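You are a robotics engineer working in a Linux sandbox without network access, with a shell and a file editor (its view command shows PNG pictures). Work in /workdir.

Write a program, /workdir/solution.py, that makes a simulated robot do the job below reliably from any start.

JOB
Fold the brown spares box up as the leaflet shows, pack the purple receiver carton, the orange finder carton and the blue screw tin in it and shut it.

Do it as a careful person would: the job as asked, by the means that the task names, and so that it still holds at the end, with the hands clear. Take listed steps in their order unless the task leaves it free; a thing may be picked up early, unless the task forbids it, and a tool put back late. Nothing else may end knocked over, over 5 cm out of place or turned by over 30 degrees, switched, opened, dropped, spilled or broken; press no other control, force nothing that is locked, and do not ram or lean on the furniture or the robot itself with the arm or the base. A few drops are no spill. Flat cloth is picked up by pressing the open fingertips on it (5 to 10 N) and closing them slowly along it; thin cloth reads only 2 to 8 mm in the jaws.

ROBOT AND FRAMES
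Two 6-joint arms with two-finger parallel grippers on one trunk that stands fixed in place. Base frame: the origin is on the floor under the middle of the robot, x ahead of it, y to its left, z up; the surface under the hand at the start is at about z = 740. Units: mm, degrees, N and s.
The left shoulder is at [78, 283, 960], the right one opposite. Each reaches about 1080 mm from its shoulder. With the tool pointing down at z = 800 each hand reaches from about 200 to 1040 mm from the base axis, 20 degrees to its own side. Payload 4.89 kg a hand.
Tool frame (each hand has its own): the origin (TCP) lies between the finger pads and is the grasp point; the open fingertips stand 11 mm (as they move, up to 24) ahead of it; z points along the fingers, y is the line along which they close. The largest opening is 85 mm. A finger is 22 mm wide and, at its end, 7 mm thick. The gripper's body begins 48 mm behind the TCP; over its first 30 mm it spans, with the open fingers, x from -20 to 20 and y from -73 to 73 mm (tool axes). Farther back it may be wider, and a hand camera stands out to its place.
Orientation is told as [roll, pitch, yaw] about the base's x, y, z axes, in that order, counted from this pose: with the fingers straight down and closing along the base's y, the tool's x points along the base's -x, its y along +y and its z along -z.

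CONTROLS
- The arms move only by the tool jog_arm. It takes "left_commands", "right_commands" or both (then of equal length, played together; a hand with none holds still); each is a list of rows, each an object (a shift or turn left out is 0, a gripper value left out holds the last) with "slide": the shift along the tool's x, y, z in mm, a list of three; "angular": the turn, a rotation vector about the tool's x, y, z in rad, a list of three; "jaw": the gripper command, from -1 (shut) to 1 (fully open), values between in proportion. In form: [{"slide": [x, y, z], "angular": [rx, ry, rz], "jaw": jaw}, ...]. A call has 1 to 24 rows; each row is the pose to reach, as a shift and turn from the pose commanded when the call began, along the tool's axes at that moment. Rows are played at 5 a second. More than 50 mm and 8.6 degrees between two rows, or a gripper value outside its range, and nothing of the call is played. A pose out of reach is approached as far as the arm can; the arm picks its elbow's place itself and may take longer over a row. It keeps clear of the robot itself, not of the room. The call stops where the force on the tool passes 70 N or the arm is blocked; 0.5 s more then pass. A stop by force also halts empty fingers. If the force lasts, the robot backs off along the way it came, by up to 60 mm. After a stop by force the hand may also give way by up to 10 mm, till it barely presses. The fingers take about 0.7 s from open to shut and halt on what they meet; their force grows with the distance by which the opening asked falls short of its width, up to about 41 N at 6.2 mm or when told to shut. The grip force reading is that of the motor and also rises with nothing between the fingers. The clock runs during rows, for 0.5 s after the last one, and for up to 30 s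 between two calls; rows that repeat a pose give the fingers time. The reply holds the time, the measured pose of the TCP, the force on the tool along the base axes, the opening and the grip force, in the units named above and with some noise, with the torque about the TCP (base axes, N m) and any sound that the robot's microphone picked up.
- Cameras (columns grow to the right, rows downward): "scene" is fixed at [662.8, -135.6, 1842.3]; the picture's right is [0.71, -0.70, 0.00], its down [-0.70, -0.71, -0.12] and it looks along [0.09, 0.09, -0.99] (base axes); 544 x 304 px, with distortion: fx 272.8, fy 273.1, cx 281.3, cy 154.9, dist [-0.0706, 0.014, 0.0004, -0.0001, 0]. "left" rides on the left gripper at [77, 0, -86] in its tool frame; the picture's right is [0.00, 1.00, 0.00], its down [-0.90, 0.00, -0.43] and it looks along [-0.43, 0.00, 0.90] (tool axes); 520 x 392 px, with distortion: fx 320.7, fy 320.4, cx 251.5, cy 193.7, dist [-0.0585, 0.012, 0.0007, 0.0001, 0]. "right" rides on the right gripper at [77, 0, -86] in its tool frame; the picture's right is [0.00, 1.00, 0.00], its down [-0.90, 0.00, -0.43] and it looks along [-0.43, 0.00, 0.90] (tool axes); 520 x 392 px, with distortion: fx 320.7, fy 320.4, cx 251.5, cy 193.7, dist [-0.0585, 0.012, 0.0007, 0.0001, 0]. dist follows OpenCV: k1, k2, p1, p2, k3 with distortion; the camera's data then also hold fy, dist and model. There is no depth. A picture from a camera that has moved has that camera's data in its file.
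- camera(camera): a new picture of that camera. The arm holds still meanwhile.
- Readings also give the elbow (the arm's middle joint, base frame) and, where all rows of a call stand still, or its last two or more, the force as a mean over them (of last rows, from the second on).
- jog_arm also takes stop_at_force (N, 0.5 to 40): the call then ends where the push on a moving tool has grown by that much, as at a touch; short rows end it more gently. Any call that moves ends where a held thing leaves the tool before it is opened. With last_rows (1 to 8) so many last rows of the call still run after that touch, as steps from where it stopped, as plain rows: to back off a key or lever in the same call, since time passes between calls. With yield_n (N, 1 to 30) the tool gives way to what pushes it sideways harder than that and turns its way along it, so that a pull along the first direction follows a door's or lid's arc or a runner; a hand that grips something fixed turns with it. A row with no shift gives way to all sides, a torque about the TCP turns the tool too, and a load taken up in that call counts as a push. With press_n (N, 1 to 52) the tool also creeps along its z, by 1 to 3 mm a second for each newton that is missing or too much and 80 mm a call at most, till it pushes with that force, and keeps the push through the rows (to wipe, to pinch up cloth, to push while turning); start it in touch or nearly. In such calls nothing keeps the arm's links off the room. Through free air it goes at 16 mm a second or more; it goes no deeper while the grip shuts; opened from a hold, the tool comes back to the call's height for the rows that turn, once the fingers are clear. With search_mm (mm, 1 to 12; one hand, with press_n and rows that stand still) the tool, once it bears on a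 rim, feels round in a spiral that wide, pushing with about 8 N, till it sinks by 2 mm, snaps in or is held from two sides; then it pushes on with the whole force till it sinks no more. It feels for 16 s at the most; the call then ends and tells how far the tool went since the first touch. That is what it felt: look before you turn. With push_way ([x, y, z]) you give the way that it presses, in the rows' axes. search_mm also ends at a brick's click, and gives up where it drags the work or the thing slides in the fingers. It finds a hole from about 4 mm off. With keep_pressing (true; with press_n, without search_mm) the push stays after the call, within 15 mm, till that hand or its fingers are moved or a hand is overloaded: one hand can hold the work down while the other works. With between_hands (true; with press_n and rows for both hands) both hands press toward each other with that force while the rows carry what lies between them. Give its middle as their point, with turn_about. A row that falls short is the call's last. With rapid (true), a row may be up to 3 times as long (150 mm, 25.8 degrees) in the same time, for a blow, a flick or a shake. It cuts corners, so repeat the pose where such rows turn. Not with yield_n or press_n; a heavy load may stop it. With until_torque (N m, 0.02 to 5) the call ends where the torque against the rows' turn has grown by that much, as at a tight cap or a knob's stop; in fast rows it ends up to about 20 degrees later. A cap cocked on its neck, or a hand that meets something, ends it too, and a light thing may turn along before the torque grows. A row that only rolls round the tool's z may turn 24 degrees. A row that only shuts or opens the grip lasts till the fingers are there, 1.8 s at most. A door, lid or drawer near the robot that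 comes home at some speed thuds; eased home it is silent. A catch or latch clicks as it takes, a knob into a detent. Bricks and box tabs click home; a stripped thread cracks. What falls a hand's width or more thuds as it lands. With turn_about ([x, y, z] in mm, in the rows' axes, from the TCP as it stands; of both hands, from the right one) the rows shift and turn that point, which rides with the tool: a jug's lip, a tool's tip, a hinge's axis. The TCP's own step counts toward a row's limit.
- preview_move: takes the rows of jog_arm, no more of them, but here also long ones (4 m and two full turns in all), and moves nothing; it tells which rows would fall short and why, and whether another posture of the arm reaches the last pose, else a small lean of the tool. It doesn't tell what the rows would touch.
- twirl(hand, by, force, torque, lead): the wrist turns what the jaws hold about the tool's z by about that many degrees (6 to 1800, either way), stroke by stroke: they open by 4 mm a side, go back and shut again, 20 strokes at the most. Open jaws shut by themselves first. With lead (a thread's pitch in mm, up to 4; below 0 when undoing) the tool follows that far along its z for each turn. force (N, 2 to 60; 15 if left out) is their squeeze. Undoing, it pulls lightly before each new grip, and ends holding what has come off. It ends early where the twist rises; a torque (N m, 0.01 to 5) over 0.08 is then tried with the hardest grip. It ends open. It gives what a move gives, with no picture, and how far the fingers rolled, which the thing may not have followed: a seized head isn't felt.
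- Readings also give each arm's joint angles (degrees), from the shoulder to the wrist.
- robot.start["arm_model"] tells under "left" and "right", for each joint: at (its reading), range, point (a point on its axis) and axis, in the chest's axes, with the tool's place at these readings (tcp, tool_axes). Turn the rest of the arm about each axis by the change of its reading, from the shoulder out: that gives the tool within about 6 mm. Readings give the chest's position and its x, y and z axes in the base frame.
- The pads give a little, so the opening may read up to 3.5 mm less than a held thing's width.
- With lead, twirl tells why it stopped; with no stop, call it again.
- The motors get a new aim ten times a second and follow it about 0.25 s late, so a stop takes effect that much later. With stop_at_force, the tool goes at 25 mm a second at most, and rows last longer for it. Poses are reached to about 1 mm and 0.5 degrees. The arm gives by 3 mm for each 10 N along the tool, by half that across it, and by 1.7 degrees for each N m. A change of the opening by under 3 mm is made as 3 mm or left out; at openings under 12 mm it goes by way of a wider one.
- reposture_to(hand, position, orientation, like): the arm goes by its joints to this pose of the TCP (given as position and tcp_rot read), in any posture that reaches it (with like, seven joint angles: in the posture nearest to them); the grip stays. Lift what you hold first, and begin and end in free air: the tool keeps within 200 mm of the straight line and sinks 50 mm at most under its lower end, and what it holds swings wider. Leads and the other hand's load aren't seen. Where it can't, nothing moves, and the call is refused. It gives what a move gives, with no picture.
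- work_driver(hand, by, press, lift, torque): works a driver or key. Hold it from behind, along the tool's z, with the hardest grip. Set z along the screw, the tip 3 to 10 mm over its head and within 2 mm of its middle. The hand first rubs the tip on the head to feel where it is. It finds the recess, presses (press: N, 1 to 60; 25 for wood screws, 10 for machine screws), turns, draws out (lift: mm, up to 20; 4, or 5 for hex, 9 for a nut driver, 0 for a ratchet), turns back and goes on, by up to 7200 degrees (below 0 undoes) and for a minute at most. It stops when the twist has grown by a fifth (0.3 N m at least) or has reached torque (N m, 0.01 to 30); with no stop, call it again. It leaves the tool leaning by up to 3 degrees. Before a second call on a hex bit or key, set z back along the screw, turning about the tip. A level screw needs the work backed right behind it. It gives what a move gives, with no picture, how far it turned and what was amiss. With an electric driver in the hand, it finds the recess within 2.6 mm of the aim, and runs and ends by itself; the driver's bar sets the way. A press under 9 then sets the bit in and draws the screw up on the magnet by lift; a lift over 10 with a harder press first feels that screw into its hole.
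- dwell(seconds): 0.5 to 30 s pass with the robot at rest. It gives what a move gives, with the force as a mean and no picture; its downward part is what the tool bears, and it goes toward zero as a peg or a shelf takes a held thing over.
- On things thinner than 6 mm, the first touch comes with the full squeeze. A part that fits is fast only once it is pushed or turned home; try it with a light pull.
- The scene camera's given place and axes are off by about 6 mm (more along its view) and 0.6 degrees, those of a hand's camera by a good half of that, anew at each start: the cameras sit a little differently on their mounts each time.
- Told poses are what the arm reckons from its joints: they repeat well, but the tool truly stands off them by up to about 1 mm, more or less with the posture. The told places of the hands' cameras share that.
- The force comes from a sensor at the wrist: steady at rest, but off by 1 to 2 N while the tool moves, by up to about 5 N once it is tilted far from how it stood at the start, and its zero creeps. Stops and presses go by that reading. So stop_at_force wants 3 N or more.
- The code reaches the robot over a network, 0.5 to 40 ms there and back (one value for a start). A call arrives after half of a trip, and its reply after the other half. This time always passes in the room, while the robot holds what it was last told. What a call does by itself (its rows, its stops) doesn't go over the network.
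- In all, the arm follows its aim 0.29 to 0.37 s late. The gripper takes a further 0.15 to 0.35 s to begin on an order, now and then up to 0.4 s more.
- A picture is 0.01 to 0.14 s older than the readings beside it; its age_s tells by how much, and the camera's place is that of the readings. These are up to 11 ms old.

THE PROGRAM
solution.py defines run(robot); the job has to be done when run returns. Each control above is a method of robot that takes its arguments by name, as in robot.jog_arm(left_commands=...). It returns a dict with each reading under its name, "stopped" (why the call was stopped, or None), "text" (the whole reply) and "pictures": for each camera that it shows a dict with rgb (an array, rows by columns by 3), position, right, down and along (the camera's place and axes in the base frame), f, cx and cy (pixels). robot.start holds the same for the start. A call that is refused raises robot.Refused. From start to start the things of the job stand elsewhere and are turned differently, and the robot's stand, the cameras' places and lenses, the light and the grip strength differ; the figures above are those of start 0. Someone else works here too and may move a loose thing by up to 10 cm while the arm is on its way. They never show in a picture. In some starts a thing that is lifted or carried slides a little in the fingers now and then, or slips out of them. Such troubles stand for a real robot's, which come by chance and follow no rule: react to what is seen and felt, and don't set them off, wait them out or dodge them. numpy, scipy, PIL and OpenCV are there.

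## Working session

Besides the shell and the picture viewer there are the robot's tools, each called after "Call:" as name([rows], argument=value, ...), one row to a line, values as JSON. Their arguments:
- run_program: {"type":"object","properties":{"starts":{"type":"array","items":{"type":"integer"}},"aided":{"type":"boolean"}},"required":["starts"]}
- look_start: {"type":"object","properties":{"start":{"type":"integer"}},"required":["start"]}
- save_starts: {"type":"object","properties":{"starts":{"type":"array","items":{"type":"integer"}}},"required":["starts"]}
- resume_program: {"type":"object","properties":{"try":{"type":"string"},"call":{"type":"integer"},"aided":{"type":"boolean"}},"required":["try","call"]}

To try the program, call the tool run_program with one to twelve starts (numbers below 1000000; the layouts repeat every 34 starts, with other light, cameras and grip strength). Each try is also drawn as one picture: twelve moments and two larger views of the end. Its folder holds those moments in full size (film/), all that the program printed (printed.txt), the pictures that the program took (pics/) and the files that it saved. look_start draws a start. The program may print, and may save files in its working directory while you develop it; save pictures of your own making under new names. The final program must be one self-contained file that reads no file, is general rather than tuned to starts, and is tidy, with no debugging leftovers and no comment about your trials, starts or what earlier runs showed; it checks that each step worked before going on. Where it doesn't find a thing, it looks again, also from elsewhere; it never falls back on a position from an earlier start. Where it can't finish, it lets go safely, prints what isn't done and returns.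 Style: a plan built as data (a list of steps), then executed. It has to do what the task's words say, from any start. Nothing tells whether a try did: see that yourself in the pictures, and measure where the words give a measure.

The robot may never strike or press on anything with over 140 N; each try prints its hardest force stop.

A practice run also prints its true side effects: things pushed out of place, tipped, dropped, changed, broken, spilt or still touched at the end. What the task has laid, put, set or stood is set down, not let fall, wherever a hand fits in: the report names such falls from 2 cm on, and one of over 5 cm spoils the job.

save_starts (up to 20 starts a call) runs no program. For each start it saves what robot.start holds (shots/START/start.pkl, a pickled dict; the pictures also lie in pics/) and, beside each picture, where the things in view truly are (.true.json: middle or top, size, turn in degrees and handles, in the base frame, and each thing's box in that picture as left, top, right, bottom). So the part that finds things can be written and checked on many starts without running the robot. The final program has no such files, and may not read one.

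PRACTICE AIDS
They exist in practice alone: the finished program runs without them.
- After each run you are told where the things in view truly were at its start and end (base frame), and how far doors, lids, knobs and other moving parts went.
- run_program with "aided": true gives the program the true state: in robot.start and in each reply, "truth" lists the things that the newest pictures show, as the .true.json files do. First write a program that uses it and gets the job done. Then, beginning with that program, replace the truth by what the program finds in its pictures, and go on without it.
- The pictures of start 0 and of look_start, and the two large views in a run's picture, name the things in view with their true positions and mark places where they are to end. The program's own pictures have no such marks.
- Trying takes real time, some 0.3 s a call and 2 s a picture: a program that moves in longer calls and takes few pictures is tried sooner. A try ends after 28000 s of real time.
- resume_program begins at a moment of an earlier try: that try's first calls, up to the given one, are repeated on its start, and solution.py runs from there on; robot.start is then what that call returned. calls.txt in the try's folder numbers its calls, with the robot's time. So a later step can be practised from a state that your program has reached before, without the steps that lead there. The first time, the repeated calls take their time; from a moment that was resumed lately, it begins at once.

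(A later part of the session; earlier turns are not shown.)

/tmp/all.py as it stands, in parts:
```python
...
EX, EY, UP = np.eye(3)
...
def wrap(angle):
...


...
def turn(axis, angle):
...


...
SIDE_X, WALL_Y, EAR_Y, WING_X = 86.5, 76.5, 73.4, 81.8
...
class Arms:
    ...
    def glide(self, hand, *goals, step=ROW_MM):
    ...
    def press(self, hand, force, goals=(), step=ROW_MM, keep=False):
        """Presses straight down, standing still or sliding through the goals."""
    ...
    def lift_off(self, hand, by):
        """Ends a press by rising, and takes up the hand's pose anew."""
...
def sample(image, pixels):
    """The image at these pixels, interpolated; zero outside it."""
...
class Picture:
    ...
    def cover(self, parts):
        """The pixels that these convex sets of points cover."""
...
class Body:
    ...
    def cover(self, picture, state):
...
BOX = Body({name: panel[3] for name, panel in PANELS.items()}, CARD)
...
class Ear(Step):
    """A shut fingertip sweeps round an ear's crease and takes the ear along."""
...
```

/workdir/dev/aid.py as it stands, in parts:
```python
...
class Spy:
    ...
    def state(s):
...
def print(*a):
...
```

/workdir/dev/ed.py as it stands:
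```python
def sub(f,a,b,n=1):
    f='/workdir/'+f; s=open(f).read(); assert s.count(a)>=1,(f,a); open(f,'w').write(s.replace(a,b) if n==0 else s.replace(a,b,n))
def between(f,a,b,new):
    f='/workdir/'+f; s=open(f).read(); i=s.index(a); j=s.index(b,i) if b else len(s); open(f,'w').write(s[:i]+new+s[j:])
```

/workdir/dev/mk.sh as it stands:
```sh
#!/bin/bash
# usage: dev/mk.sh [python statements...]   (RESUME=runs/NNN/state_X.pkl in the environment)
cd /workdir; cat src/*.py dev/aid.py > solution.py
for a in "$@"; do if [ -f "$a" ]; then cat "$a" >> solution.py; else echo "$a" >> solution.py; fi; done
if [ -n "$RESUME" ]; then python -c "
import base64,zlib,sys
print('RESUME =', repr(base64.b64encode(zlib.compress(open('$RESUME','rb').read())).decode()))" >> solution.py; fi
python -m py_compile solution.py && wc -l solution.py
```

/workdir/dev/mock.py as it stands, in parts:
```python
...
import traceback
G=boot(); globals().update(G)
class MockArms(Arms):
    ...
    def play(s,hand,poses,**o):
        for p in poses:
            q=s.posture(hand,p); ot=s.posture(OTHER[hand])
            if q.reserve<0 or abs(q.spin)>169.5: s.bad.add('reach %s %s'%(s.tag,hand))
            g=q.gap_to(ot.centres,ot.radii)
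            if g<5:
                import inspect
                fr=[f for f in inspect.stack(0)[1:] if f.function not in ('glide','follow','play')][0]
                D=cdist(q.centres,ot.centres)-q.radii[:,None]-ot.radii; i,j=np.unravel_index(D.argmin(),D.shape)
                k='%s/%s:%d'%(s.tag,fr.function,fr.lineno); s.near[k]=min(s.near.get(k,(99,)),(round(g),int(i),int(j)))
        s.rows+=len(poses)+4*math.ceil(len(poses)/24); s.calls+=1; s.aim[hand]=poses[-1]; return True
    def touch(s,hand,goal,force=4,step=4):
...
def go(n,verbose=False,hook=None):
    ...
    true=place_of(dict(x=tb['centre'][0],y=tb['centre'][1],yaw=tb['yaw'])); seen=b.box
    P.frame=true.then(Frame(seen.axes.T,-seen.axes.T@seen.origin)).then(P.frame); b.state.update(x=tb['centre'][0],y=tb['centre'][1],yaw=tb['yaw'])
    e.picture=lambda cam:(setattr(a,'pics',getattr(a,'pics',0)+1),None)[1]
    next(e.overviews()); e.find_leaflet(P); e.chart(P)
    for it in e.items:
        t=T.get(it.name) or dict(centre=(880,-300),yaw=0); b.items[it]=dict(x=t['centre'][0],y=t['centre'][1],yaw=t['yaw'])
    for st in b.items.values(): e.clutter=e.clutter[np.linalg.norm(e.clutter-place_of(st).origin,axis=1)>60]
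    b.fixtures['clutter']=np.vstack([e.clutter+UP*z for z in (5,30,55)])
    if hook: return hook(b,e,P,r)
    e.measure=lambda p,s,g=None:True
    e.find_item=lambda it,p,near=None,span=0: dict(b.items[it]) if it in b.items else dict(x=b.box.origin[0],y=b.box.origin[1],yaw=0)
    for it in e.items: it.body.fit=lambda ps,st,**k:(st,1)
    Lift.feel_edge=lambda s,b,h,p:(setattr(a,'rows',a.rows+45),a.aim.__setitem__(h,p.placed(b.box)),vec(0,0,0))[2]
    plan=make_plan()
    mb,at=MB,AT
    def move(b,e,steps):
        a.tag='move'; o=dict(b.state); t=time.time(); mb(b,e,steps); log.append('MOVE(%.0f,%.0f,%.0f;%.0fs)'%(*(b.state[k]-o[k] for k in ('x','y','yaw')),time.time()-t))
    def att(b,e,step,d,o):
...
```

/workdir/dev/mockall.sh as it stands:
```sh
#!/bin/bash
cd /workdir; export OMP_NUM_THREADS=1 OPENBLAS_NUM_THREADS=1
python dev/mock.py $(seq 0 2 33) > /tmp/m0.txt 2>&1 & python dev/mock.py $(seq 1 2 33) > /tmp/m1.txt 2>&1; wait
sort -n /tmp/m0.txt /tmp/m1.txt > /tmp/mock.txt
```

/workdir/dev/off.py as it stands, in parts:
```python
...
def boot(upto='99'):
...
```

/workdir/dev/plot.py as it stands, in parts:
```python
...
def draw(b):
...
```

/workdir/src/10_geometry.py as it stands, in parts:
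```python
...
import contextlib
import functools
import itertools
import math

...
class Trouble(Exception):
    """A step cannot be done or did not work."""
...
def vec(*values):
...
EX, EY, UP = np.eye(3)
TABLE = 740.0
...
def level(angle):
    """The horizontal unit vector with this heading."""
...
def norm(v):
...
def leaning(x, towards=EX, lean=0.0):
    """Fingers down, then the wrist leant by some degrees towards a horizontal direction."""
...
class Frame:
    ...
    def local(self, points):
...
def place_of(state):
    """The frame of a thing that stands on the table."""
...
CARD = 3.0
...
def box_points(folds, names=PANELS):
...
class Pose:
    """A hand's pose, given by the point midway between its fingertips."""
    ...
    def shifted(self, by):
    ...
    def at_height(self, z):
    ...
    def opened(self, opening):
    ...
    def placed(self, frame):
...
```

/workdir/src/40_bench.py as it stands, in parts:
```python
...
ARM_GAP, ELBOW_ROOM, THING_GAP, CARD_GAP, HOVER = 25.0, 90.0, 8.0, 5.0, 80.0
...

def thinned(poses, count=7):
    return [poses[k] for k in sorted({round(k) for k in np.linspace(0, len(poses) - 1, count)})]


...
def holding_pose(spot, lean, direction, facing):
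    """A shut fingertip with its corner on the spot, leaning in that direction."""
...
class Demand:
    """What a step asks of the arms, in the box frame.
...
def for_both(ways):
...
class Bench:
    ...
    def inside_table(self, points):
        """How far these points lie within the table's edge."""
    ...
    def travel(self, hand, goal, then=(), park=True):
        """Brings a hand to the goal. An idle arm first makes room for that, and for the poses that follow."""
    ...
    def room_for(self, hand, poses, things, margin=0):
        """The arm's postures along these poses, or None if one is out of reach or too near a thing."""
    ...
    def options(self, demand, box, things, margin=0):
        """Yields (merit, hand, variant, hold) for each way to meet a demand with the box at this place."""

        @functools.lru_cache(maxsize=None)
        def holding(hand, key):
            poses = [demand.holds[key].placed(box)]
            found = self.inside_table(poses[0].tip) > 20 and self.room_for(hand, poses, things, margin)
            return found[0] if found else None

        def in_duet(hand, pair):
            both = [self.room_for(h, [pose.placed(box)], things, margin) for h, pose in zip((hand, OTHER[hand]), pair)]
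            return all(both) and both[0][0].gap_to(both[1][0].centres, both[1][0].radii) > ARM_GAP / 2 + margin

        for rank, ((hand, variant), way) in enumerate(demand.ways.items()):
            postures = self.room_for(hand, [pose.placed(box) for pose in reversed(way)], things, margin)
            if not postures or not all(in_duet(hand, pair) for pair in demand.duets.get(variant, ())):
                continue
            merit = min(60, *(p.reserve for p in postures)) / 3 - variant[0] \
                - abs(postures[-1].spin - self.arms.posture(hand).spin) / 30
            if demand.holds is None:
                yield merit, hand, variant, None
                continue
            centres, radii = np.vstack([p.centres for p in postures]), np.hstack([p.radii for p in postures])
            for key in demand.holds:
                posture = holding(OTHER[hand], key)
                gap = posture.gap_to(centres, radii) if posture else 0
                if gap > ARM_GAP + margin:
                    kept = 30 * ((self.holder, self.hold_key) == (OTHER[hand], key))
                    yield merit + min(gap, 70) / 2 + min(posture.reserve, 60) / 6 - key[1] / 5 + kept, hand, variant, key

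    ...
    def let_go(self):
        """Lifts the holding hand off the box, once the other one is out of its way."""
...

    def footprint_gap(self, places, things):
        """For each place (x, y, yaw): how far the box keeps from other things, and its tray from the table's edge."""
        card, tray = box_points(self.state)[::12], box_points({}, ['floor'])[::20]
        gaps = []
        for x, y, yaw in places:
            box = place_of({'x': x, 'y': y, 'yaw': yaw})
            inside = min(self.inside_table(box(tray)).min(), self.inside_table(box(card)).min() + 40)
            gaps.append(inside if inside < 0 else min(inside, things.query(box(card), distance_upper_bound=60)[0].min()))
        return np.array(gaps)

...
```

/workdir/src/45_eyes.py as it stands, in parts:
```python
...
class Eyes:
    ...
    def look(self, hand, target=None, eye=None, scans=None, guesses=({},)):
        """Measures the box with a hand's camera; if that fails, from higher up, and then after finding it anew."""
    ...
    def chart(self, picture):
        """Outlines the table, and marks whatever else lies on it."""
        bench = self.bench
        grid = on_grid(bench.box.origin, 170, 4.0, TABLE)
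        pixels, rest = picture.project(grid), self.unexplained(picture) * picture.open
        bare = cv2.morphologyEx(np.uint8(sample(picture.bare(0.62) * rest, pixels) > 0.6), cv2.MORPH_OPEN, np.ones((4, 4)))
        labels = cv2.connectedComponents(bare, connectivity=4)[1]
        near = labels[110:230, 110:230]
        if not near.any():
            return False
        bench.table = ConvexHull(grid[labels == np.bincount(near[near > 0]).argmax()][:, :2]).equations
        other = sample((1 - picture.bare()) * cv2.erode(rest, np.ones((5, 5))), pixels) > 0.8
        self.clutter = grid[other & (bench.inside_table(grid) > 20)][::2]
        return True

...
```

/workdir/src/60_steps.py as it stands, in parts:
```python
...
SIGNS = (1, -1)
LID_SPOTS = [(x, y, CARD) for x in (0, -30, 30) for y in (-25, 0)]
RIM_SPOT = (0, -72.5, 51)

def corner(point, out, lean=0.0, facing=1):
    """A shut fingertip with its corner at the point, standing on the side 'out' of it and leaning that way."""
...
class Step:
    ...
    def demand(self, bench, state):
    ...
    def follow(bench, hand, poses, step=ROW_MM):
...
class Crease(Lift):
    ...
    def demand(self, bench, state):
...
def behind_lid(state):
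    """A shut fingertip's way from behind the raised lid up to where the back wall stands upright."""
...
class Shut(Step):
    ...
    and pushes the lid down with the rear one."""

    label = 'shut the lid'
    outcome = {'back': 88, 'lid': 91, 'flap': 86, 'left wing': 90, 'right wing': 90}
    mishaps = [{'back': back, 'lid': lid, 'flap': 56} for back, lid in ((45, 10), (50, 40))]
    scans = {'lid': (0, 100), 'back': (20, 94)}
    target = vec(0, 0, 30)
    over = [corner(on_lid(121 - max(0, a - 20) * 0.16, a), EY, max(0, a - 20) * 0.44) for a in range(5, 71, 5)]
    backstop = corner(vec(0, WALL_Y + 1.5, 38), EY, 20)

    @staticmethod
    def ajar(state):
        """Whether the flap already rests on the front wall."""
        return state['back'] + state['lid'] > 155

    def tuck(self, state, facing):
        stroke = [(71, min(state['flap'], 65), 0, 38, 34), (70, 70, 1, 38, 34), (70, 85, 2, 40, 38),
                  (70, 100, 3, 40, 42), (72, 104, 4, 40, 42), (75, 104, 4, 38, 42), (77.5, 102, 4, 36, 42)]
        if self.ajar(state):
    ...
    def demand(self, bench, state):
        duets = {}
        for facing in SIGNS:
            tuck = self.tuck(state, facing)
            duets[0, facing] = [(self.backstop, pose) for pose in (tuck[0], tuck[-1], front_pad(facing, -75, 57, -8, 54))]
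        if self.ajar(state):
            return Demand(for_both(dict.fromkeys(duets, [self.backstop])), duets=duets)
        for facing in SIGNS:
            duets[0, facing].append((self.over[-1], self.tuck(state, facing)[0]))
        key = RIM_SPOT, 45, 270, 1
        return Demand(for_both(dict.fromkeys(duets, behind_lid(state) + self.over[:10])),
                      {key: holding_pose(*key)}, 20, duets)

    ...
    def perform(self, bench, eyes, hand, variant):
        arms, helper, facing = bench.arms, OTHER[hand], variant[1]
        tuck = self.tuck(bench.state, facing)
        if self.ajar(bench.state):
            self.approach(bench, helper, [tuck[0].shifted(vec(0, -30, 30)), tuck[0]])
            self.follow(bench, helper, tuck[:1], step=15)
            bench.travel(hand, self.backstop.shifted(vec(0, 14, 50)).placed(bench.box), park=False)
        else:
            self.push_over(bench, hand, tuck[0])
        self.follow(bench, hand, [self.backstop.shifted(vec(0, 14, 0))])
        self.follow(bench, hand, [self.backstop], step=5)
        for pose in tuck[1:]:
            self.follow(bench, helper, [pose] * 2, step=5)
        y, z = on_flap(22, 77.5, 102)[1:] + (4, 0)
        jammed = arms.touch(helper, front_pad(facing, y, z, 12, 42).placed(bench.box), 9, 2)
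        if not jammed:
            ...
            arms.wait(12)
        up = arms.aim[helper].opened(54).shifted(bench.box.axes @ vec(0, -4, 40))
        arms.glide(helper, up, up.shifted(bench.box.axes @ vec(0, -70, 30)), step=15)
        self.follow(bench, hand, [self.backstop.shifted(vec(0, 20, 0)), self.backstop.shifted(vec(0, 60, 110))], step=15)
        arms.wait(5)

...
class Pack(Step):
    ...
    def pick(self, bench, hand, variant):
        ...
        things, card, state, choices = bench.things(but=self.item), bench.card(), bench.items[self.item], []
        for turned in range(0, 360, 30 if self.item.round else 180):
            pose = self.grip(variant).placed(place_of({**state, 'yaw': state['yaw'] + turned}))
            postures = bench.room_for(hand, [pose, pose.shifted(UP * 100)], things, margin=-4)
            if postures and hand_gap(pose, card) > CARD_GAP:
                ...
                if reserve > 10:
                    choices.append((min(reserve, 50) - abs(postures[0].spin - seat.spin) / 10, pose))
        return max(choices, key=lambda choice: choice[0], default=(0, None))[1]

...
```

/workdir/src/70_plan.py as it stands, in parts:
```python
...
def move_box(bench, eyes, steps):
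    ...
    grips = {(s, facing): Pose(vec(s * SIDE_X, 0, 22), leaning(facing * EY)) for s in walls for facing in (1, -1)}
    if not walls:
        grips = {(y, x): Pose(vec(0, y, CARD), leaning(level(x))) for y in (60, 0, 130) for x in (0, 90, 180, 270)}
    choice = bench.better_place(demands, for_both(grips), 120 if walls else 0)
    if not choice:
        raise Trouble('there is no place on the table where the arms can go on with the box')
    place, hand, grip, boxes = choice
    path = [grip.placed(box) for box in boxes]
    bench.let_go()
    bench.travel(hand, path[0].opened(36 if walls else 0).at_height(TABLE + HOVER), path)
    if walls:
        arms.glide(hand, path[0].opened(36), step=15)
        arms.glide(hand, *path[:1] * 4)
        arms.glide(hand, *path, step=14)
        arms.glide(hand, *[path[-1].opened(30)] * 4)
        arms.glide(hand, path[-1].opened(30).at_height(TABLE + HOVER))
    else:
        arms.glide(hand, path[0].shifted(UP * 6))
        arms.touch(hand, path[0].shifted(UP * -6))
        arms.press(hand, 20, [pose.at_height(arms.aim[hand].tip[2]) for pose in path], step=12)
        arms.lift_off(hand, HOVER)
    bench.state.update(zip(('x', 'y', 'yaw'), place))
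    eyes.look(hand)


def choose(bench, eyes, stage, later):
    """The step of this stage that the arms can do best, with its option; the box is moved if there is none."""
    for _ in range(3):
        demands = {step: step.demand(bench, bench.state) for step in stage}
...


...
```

View /tmp/m.png

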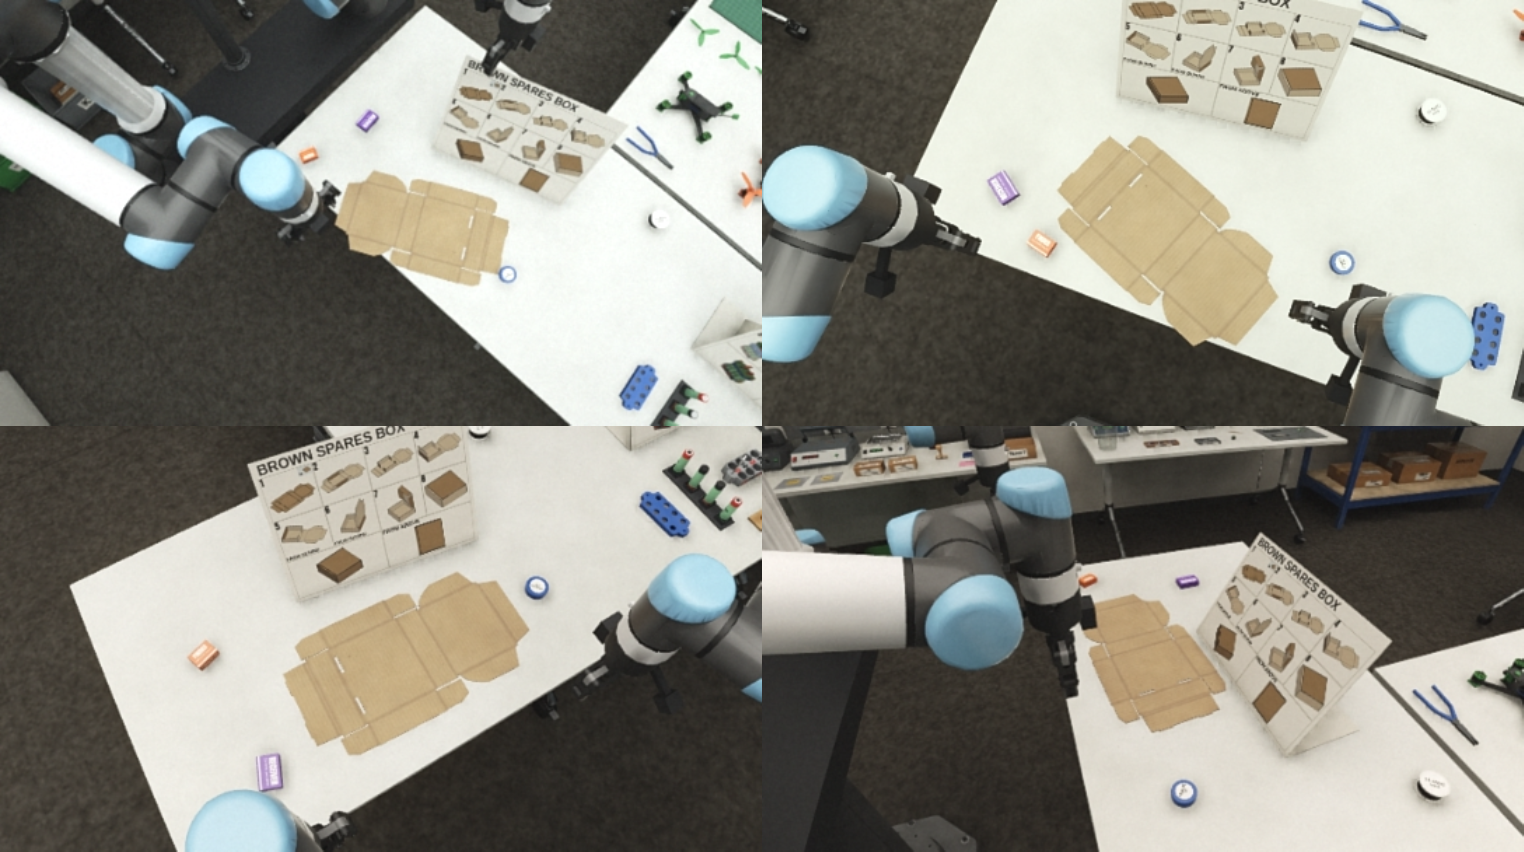

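```bash
cd /workdir && PYTHONPATH=dev python - <<'E'
from ed import *
sub('src/10_geometry.py','import functools\n','import functools\nimport heapq\n')
between('src/40_bench.py','    def footprint_gap(',None,'''    def slides(self):
        """Yields the ways, as lists of frames, on which the box can slide to a free place; short ones first."""
        card, tray = box_points(self.state), box_points({}, ['floor', 'back'])[::15]
        footprint, things = cKDTree(card[:, :2]), self.things().data
        things = things[things[:, 2] < TABLE + 50]

        def frame(move):
            return place_of({key: self.state[key] + by for key, by in zip(('x', 'y', 'yaw'), move * vec(30, 30, 15))})

        @functools.lru_cache(maxsize=None)
        def room(*move):
            box = frame(move)
            return min(footprint.query(box.local(things)[:, :2], distance_upper_bound=25)[0].min(),
                       self.inside_table(box(tray)).min() + 10, self.inside_table(box(card[::20])).min() + 110)

        strides = {stride: norm(vec(*stride) * (1, 1, 1.2)) for stride in itertools.product((-1, 0, 1), repeat=3)}
        queue, seen = [(0, (0, 0, 0), [])], set()
        while queue:
            length, move, way = heapq.heappop(queue)
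            if move in seen or max(abs(vec(*move)) - (10, 10, 8)) > 0:
                continue
            if way and min(room(*point) for point in np.linspace(way[-1], move, 4)[1:]) < min(12, room(*way[-1]) + 1):
                continue
            seen.add(move)
            way = way + [move]
            if len(way) > 1 and room(*move) > 18:
                yield [frame(point) for point in way]
            for stride, cost in strides.items():
                heapq.heappush(queue, (length + cost, tuple(a + b for a, b in zip(move, stride)), way))

    def better_place(self, demands, grips):
        """A hand, a grip and a way to the place at which the longest run of these demands can be met."""
        things, best, longest = self.things(), None, 0
        for way in self.slides():
            def met(demand):
                return next(self.options(demand, way[-1], things, margin=8), None)

            if not all(met(demand) for demand in demands[longest::-1]):
                continue
            for (hand, _), grip in grips.items():
                if self.room_for(hand, [grip.placed(frame) for frame in way], things):
                    best = hand, grip, way
                    longest += len(list(itertools.takewhile(met, demands[longest:])))
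                    break
            if longest == len(demands):
                break
        return best
''')
sub('src/40_bench.py','''            postures = self.room_for(hand, [pose.placed(box) for pose in reversed(way)], things, margin)
            if not postures or not all(''','''            way = [pose.placed(box) for pose in way]
            postures = self.room_for(hand, way[::-1], things, margin)
            if not postures or any(pose.tip[2] < TABLE + CARD and self.inside_table(pose.tip) < margin - 15 for pose in way):
                continue
            if not all(''')
sub('src/40_bench.py','for rank, ((hand, variant), way) in enumerate(demand.ways.items()):','for (hand, variant), way in demand.ways.items():')
sub('src/40_bench.py','''    return [poses[k] for k in sorted({round(k) for k in np.linspace(0, len(poses) - 1, count)})]''','''    """A few of the poses, among them the first two and the last."""
    return poses[:1] + [poses[k] for k in sorted({round(k) for k in np.linspace(1, len(poses) - 1, count)})]''')
sub('src/40_bench.py','def thinned(poses, count=7):','def thinned(poses, count=6):')
sub('src/60_steps.py','dict.fromkeys(duets, [self.backstop])','dict.fromkeys(duets, [self.backstop.shifted(UP * 50), self.backstop])')
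between('src/70_plan.py','    if not walls:\n        grips','def choose(','''    if not walls:
        grips = {(y, x): Pose(vec(0, y, CARD), leaning(level(x)), 60) for y in (60, 0, 130) for x in (0, 90, 180, 270)}
    choice = bench.better_place(demands, for_both(grips))
    if not choice:
        raise Trouble('there is no place on the table where the arms can go on with the box')
    hand, grip, way = choice
    path = [grip.placed(frame) for frame in way]
    start = path[0].opened(36) if walls else path[0]
    bench.let_go()
    bench.travel(hand, start.at_height(TABLE + HOVER), path)
    if walls:
        arms.glide(hand, start, step=15)
        arms.glide(hand, *path[:1] * 4)
        arms.glide(hand, *path, step=14)
        arms.glide(hand, *[path[-1].opened(30)] * 4)
        arms.glide(hand, path[-1].opened(30).at_height(TABLE + HOVER))
    else:
        arms.glide(hand, start.shifted(UP * 6))
        arms.touch(hand, start.shifted(UP * -6))
        arms.press(hand, 15)
        arms.press(hand, 15, [pose.at_height(arms.aim[hand].tip[2]) for pose in path], step=12)
        arms.lift_off(hand, HOVER)
    bench.state.update(x=way[-1].origin[0], y=way[-1].origin[1], yaw=way[-1].yaw)
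    eyes.look(hand)


''')
sub('src/45_eyes.py','''        labels = cv2.connectedComponents(bare, connectivity=4)[1]
        near = labels[110:230, 110:230]
        if not near.any():
            return False
        bench.table = ConvexHull(grid[labels == np.bincount(near[near > 0]).argmax()][:, :2]).equations
''','''        blank = cv2.dilate(np.uint8(sample(BOX.cover(picture, bench.state), pixels) > 0.5), np.ones((7, 7)))
        labels = cv2.connectedComponents(bare | blank, connectivity=4)[1]
        top = (labels == labels[170, 170]) & (bare > 0)
        if top.sum() < 3000:
            return False
        bench.table = ConvexHull(grid[top][:, :2]).equations
''')
sub('src/60_steps.py','''        for turned in range(0, 360, 30 if self.item.round else 180):
            pose = self.grip(variant).placed(place_of({**state, 'yaw': state['yaw'] + turned}))
''','''        for turned, skew in itertools.product(*((range(0, 360, 30), [0]) if self.item.round else ((0, 180), (0, -15, 15)))):
            pose = self.grip(variant).placed(place_of({**state, 'yaw': state['yaw'] + turned + skew}))
''')
sub('src/60_steps.py','choices.append((min(reserve, 50) - abs(postures[0].spin - seat.spin) / 10, pose))','choices.append((min(reserve, 50) - abs(postures[0].spin - seat.spin) / 10 - 4 * abs(skew), pose))')
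sub('dev/mock.py',"s.bad.add('reach %s %s'%(s.tag,hand))","s.bad.add('reach %s %s %s'%(s.tag,hand,'far' if q.reserve<0 else 'spin')+' line %d'%[f for f in __import__('inspect').stack(0)[1:] if f.function not in ('glide','follow','play')][0].lineno)")
E
dev/mockall.sh; cat /tmp/mock.txt | cut -c1-330
```

```text
0 (829 79 136) OK sim764 cpu33 pics41 rsL MOVE(-90,0,-285;24s) lsL lfeL rbeR rfeL lbeL fL iL tL rwR fR MOVE(0,0,-30;1s) lwR rR bR pL pL pR sR  
1 (782 115 171) OK sim746 cpu25 pics41 rsL MOVE(-30,0,-315;16s) lsL lbeL lfeL rbeR rfeR fL iL tL rwR MOVE(-30,0,-30;1s) fR lwR rR bR pL pL pR sR  
2 (595 -55 -85) OK sim744 cpu10 pics40 rsR lsL lbeL lfeL rbeR rfeR fR iR tR lwL rwR MOVE(-30,0,15;1s) fL rL bL pR pL pR sL {'reach Shut right far line 1586', 'reach Shut right far line 1584'} 
3 (786 7 -161) OK sim774 cpu11 pics40 rsR MOVE(-60,30,-15;2s) lsL lfeL rbeR rfeL lbeR fL iL tL fR rwL lwR rR bR pL pL pR sR  
4 (795 51 158) OK sim754 cpu11 pics40 rsL MOVE(-60,0,-330;2s) lsL lfeL rbeR rfeL lbeR fL iL tL fR rwR lwR rR bR pL pL pR sR  
5 (767 51 127) FAIL there is no place on the table where the arms can go on with the box sim254 cpu4 pics17 rsL lsR rfeL lbeR rbeL  
6 (716 19 -77) OK sim794 cpu15 pics42 rsR MOVE(-90,-30,15;3s) lsL lbeL lfeL rfeR rbeR fR iR tR fL rwR MOVE(0,0,-45;1s) lwL rR bR pR pL pR sR  
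7 (814 160 161) OK sim742 cpu16 pics40 rsL MOVE(-90,-120,-330;8s) lsL lfeL rbeR rfeL lbeR fL iL tL fR rwR lwR rR bR pL pL pR sR  
8 (829 34 6) OK sim810 cpu13 pics42 lsR MOVE(-90,-120,0;2s) rsR rfeR lfeR lbeL rbeL MOVE(0,30,0;2s) fR iR tR fL rwL MOVE(30,0,-15;1s) lwL rL bL pL pL pR sL  
9 (808 69 -164) OK sim770 cpu13 pics41 rsR MOVE(-60,30,15;4s) lsL lfeL rbeR rfeL lbeL fL iL tL rwR fR MOVE(0,0,-30;1s) lwR rR bR pL pL pR sR  
10 (643 32 -62) OK sim722 cpu11 pics40 lsL rsR rfeR rbeR lfeL lbeL fR iR tR fL MOVE(-30,-30,0;1s) lwL rwR rL bL pL pL pR sL  
11 (631 -30 -76) OK sim774 cpu11 pics41 rsR lsL lfeL lbeL rbeR rfeR fR iR tR rwR MOVE(-60,0,-30;1s) fR lwL rR bR pL pR pR sR  
12 (817 -22 149) OK sim764 cpu14 pics40 rsL MOVE(-90,30,-315;4s) lsL lfeL rbeR rfeL lbeR fL iL tL fR rwR lwR rR bR pL pL pR sR  
13 (798 60 158) OK sim796 cpu14 pics42 rsL MOVE(0,-30,-30;3s) lsR lbeR rfeL rbeL MOVE(-60,-30,-300;2s) lfeL fL iL tL fR rwR lwR rR bR pL pL pR sR  
14 (750 70 92) OK sim840 cpu26 pics43 lsR MOVE(-30,-60,30;7s) rsL rfeL rbeL lbeR lfeR fL MOVE(-60,90,0;6s) iL tL fR rwL lwR rL bR pR pR pL sR  
15 (825 254 -167) OK sim804 cpu17 pics41 MOVE(-60,-90,315;7s) rsL lsL lfeL rfeL rbeR lbeR fL iL tL lwR MOVE(0,0,30;1s) fR rwL rR bR pL pL pR sR  
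16 (816 126 177) OK sim800 cpu13 pics41 rsL MOVE(-90,0,0;3s) lsL lfeL rfeL rbeR lbeR fL iL tL fR lwR MOVE(0,0,-345;1s) rwR rR bR pL pL pR sR  
17 (567 -7 -96) OK sim726 cpu12 pics40 rsR lsL lbeL lfeL rbeR rfeR fL iL tL lwL rwR MOVE(0,0,-15;1s) fR rR bR pR pR pR sR  
18 (785 82 179) OK sim758 cpu12 pics41 rsR MOVE(-60,0,0;3s) lsL lfeL rfeL rbeR lbeR fL iL tL fR lwR MOVE(30,0,0;1s) rwL rR bR pL pL pR sR  
19 (778 56 178) OK sim788 cpu15 pics41 rsL MOVE(-60,0,0;5s) lsL lfeL rfeL rbeR lbeR fL iL tL fR lwR MOVE(30,0,-345;1s) rwR rR bR pL pL pR sR  
20 (756 31 22) OK sim756 cpu11 pics40 lsR rsL rbeL lfeR lbeL MOVE(-30,-60,-30;1s) rfeR fR iR tR fL lwR rwL rL bL pL pL pR sL  
21 (584 44 -111) OK sim790 cpu13 pics41 rsR lsR lbeR rfeR rbeR MOVE(30,-60,30;3s) lfeL fL iL tL lwL rwR MOVE(-30,0,-30;1s) fR rR bR pR pR pR sR  
22 (769 36 -161) OK sim763 cpu11 pics40 rsR MOVE(-30,30,-15;2s) lsL lfeL rbeR rfeL lbeR fL iL tL fR rwL lwR rR bR pL pL pR sR  
23 (782 -72 177) OK sim733 cpu15 pics40 rsL MOVE(-60,90,-345;6s) lsL lfeL rbeR rfeL lbeR fL iL tL fR rwR lwR rR bR pL pL pR sR  
24 (786 -93 8) OK sim819 cpu20 pics42 lsR MOVE(-60,-30,-15;3s) rsR lbeL rfeR lfeR MOVE(0,60,0;7s) rbeL fR iR tR fL lwL rwL rL bL pL pL pR sL  
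25 (829 86 177) OK sim742 cpu12 pics41 rsL MOVE(-90,30,-330;3s) lsL lbeL lfeL rbeR rfeL fL iL tL rwR fR MOVE(0,60,330;1s) lwR rR bR pL pL pL sR  
26 (799 124 175) OK sim769 cpu20 pics41 rsL MOVE(-60,-60,-315;10s) lsL lbeL lfeL rbeR rfeL fL iL tL rwR MOVE(0,-30,-30;1s) fR lwR rR bR pL pL pR sR  
27 (794 98 -165) OK sim792 cpu13 pics42 rsR MOVE(-60,60,15;2s) lsL lbeL lfeL rbeR rfeL fL iL tL rwR fR MOVE(0,30,315;1s) lwR rL bR pL pL pL sR  
28 (620 -1 -83) OK sim726 cpu13 pics40 rsR MOVE(-90,-30,-30;2s) lsR lbeR rbeR rfeR lfeL fL iL tL fR lwL rwR rR bR pR pR pR sR  
29 (633 -54 -124) OK sim750 cpu14 pics41 lsL rsR rfeR lbeL rbeR MOVE(60,-30,45;3s) lfeL fL iL tL lwL rwR MOVE(-120,0,15;1s) fL rL bL pR pR pR sL {'reach Shut right far line 1584', 'reach Shut right far line 1586'} 
30 (736 30 117) OK sim812 cpu16 pics43 lsR MOVE(-30,-60,-30;3s) rsL rfeL rbeL lfeR lbeR MOVE(-30,60,45;2s) fL iL tL rwL MOVE(0,60,-15;1s) fR lwR rL bR pR pR pL sR {'reach Shut left far line 1586', 'reach Shut left far line 1584'} 
31 (825 -47 172) OK sim781 cpu13 pics40 rsL MOVE(-90,90,-345;4s) lsL lfeL rbeR rfeL lbeR fL iL tL fR rwL lwR rR bR pL pL pR sR  
32 (784 19 8) OK sim779 cpu14 pics41 lsR MOVE(-60,0,0;5s) rsL rbeL lfeR lbeL rfeR fR iR tR fL rwL MOVE(0,0,-15;1s) lwL rL bL pL pL pR sL  
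33 (622 -78 -120) OK sim749 cpu12 pics41 rsR lsL lbeL lfeL rbeR rfeR fL iL tL fR lwR MOVE(0,60,15;1s) rwR rR bR pR pL pR sR  
```

```bash
cd /workdir && sed -n 1584,1586p /tmp/all.py; export OMP_NUM_THREADS=1 OPENBLAS_NUM_THREADS=1; cat > /tmp/t3.py <<'E'
import sys; sys.path.insert(0,'/workdir/dev')
from plot import *
go(5,True); b=G['B']; cv2.imwrite('/tmp/m.png',draw(b))
ways=list(b.slides()); print(len(ways))
d=Ear(-1,-1).demand(b,b.state); th=b.things()
ok=[w for w in ways if next(b.options(d,w[-1],th,8),None)]
print(len(ok),[(w[-1].origin[:2].round(),round(w[-1].yaw)) for w in ok[:5]])
for w in ways[:30]: print(w[-1].origin[:2].round(),round(w[-1].yaw),end=';')
E
python /tmp/t3.py 2>&1 | tail -3
```

```text
        arms.glide(helper, arms.aim[helper].shifted(bench.box.axes @ vec(0, -70, 10)), step=25)
        self.follow(bench, hand, self.over[10:])
        arms.glide(helper, *arms.swing(helper, arms.aim[helper], first.shifted(vec(0, -45, 35)).placed(bench.box)))
19
0 []
[797.  81.] 112;[857.  81.] 127;[797. 111.] 97;[887.  81.] 127;[857. 111.] 112;[797. 141.] 82;[887. 111.] 112;[917. 111.] 127;[917. 111.] 112;[947. 141.] 127;[947. 141.] 112;[947. 141.] 97;[977. 171.] 127;[977. 141.] 112;[977. 141.] 97;[1007.  141.] 112;[1007.  201.] 127;[1007.  171.] 112;[1037.  171.] 112;
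```

View /tmp/m.png

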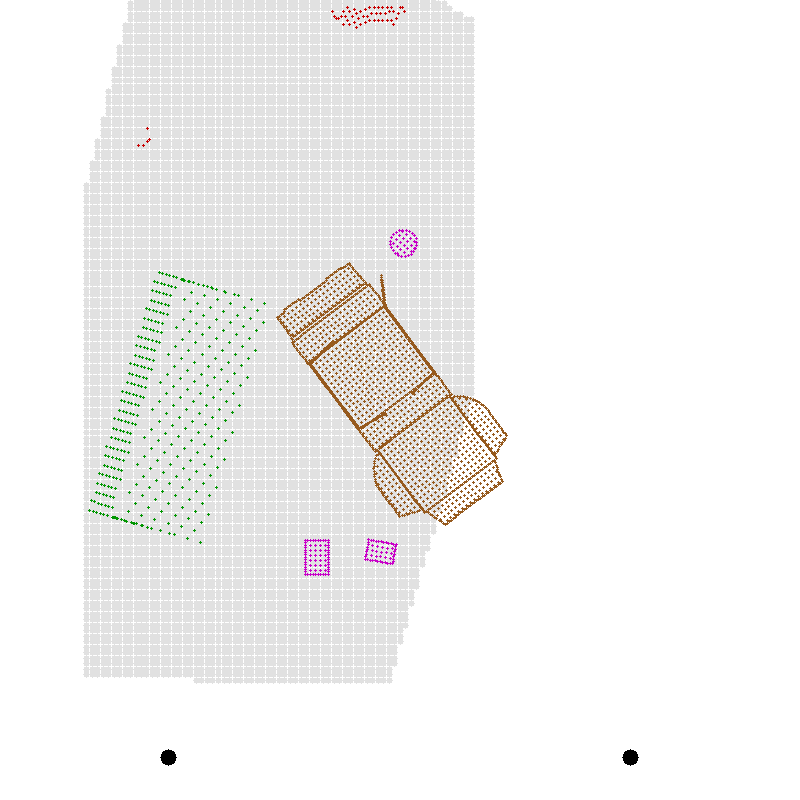

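```bash
cd /workdir && PYTHONPATH=dev python - <<'E'
from ed import *
sub('src/40_bench.py','def slides(self):','def slides(self, stride, gap):')
sub('src/40_bench.py','move * vec(30, 30, 15))','move * stride)')
sub('src/40_bench.py','''strides = {stride: norm(vec(*stride) * (1, 1, 1.2)) for stride in''','''costs = {by: norm(vec(*by) * (1, 1, 1.2)) for by in''')
sub('src/40_bench.py','''            for stride, cost in strides.items():
                heapq.heappush(queue, (length + cost, tuple(a + b for a, b in zip(move, stride)), way))''','''            for by, cost in costs.items():
                heapq.heappush(queue, (length + cost, tuple(a + b for a, b in zip(move, by)), way))''')
sub('src/40_bench.py','< min(12, room(*way[-1]) + 1)','< min(gap, room(*way[-1]) + 1)')
sub('src/40_bench.py','room(*move) > 18:','room(*move) > 1.5 * gap:')
sub('src/40_bench.py','def better_place(self, demands, grips):','def better_place(self, demands, grips, stride, gap):')
sub('src/40_bench.py','self.slides():','self.slides(stride, gap):')
sub('src/40_bench.py','things, margin=8), None)','things, margin=gap * 2 / 3), None)')
sub('src/70_plan.py','''    choice = bench.better_place(demands, for_both(grips))
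''','''    choice = bench.better_place(demands, for_both(grips), vec(30, 30, 15), gap=12) or \\
        bench.better_place(demands, for_both(grips), vec(15, 15, 7.5), gap=7)
''')
sub('src/60_steps.py','''        for facing in SIGNS:
            duets[0, facing].append((self.over[-1], self.tuck(state, facing)[0]))
        key = RIM_SPOT, 45, 270, 1
        return Demand(for_both(dict.fromkeys(duets, behind_lid(state) + self.over[:10])),
                      {key: holding_pose(*key)}, 20, duets)
''','''        for facing in SIGNS:
            first = self.tuck(state, facing)[0]
            duets[0, facing] += [(self.over[-1], pose) for pose in (self.off_rim, first.shifted(self.aside), first)]
        return Demand(for_both(dict.fromkeys(duets, behind_lid(state) + self.over[:10])),
                      {RIM_HOLD: holding_pose(*RIM_HOLD)}, 20, duets)
''')
sub('src/60_steps.py','RIM_SPOT = (0, -72.5, 51)','RIM_HOLD = (0, -72.5, 51), 45, 270, 1')
sub('src/60_steps.py','''    backstop = corner(vec(0, WALL_Y + 1.5, 38), EY, 20)
''','''    backstop = corner(vec(0, WALL_Y + 1.5, 38), EY, 20)
    off_rim, aside = holding_pose(*RIM_HOLD).shifted(vec(0, -62, 17)), vec(0, -40, 25)
''')
sub('src/60_steps.py','''        arms.glide(helper, arms.aim[helper].shifted(bench.box.axes @ vec(0, -70, 10)), step=25)
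''','''        self.follow(bench, helper, [self.off_rim], step=25)
''')
sub('src/60_steps.py','first.shifted(vec(0, -45, 35)).placed','first.shifted(self.aside).placed')
sub('src/60_steps.py','[tuck[0].shifted(vec(0, -30, 30)), tuck[0]]','[tuck[0].shifted(self.aside), tuck[0]]')
sub('src/60_steps.py','''        arms.glide(helper, up, up.shifted(bench.box.axes @ vec(0, -70, 30)), step=15)
''','''        arms.glide(helper, up, step=15)
''')
sub('src/60_steps.py','vec(0, -4, 40))','vec(0, -4, 50))')
sub('src/60_steps.py','self.backstop.shifted(vec(0, 60, 110))], step=15)','self.backstop.shifted(vec(0, 20, 70))], step=15)')
sub('dev/mock.py',"    if hook: return","""    if SEED:
        rng=np.random.default_rng(SEED*100+n)
        L=b.fixtures['leaflet']; c=L.mean(0); b.fixtures['leaflet']=(L-c)@turn(UP,rng.normal()*1.5).T+c+vec(*rng.normal(size=2)*6,0)
        for st in b.items.values(): st['x']+=rng.normal()*4; st['y']+=rng.normal()*4
        b.table=b.table+np.outer(rng.normal(size=1).repeat(len(b.table))*5,[0,0,1])
        def look(*a,_l=e.look,**k):
            _l(*a,**k)
            for key,sd in (('x',1.5),('y',1.5),('yaw',0.5)): b.state[key]+=rng.normal()*sd
        e.look=look
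    if hook: return""")
sub('dev/mock.py',"G=boot();","import os; SEED=int(os.environ.get('SEED',0))\nG=boot();")
sub('dev/mock.py',"log.append('MOVE(%.0f,%.0f,%.0f;%.0fs)'%(*(b.state[k]-o[k] for k in ('x','y','yaw')),","log.append('MOVE(%.0f,%.0f,%.0f;%.0fs)'%(*(b.state[k]-o[k] for k in ('x','y')),wrap(b.state['yaw']-o['yaw']),")
E
SEED=1 dev/mockall.sh; grep -v "^[0-9]* (.*) OK.*s[LR]  $" /tmp/mock.txt | cut -c1-330; grep "^5 " /tmp/mock.txt
```

```text
15 (825 254 -167) OK sim800 cpu17 pics41 MOVE(-60,-91,-46;6s) rsL lsL lfeL rfeL rbeR lbeR fL iL tL lwR MOVE(3,-1,30;1s) fR rwL rR bR pL pL <pack the blue screw tin: the right hand finds no clear way> pR sR  {'Shut/travel:770': (-7, 33, 46)}
5 (767 51 127) OK sim830 cpu16 pics43 rsL lsR rfeL lbeR rbeL MOVE(-44,31,7;3s) lfeL fL MOVE(-92,62,90;3s) iL tL fR rwR lwL rR bR pL pL pR sR  
```

```bash
cd /workdir && dev/mk.sh "OVERRIDE=True; ATTEMPTS=3" && python dev/dry.py 5
```

```text
1955 solution.py
  -> False rs=-0 rfe=-0 rbe=0
[75 0s] fold the right side up ('left', (0, 1), ((-55, 40, 3.0), 42, 150, 1))
Stopped: enough. Not done: fold the right side up; fold the left side up; turn the right front ear in; turn the right back ear in; turn the left back ear in; turn the left front ear in; stand the fron
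end: 75 calls 0s cpu 9s 
74 0s L1 tip[ -6.3   6.  235.1] F[0. 0. 0.] op0.0/0 R0 tip[-48.1  35.9   4.4] F[0. 0. 0.] op0.0/0  
```

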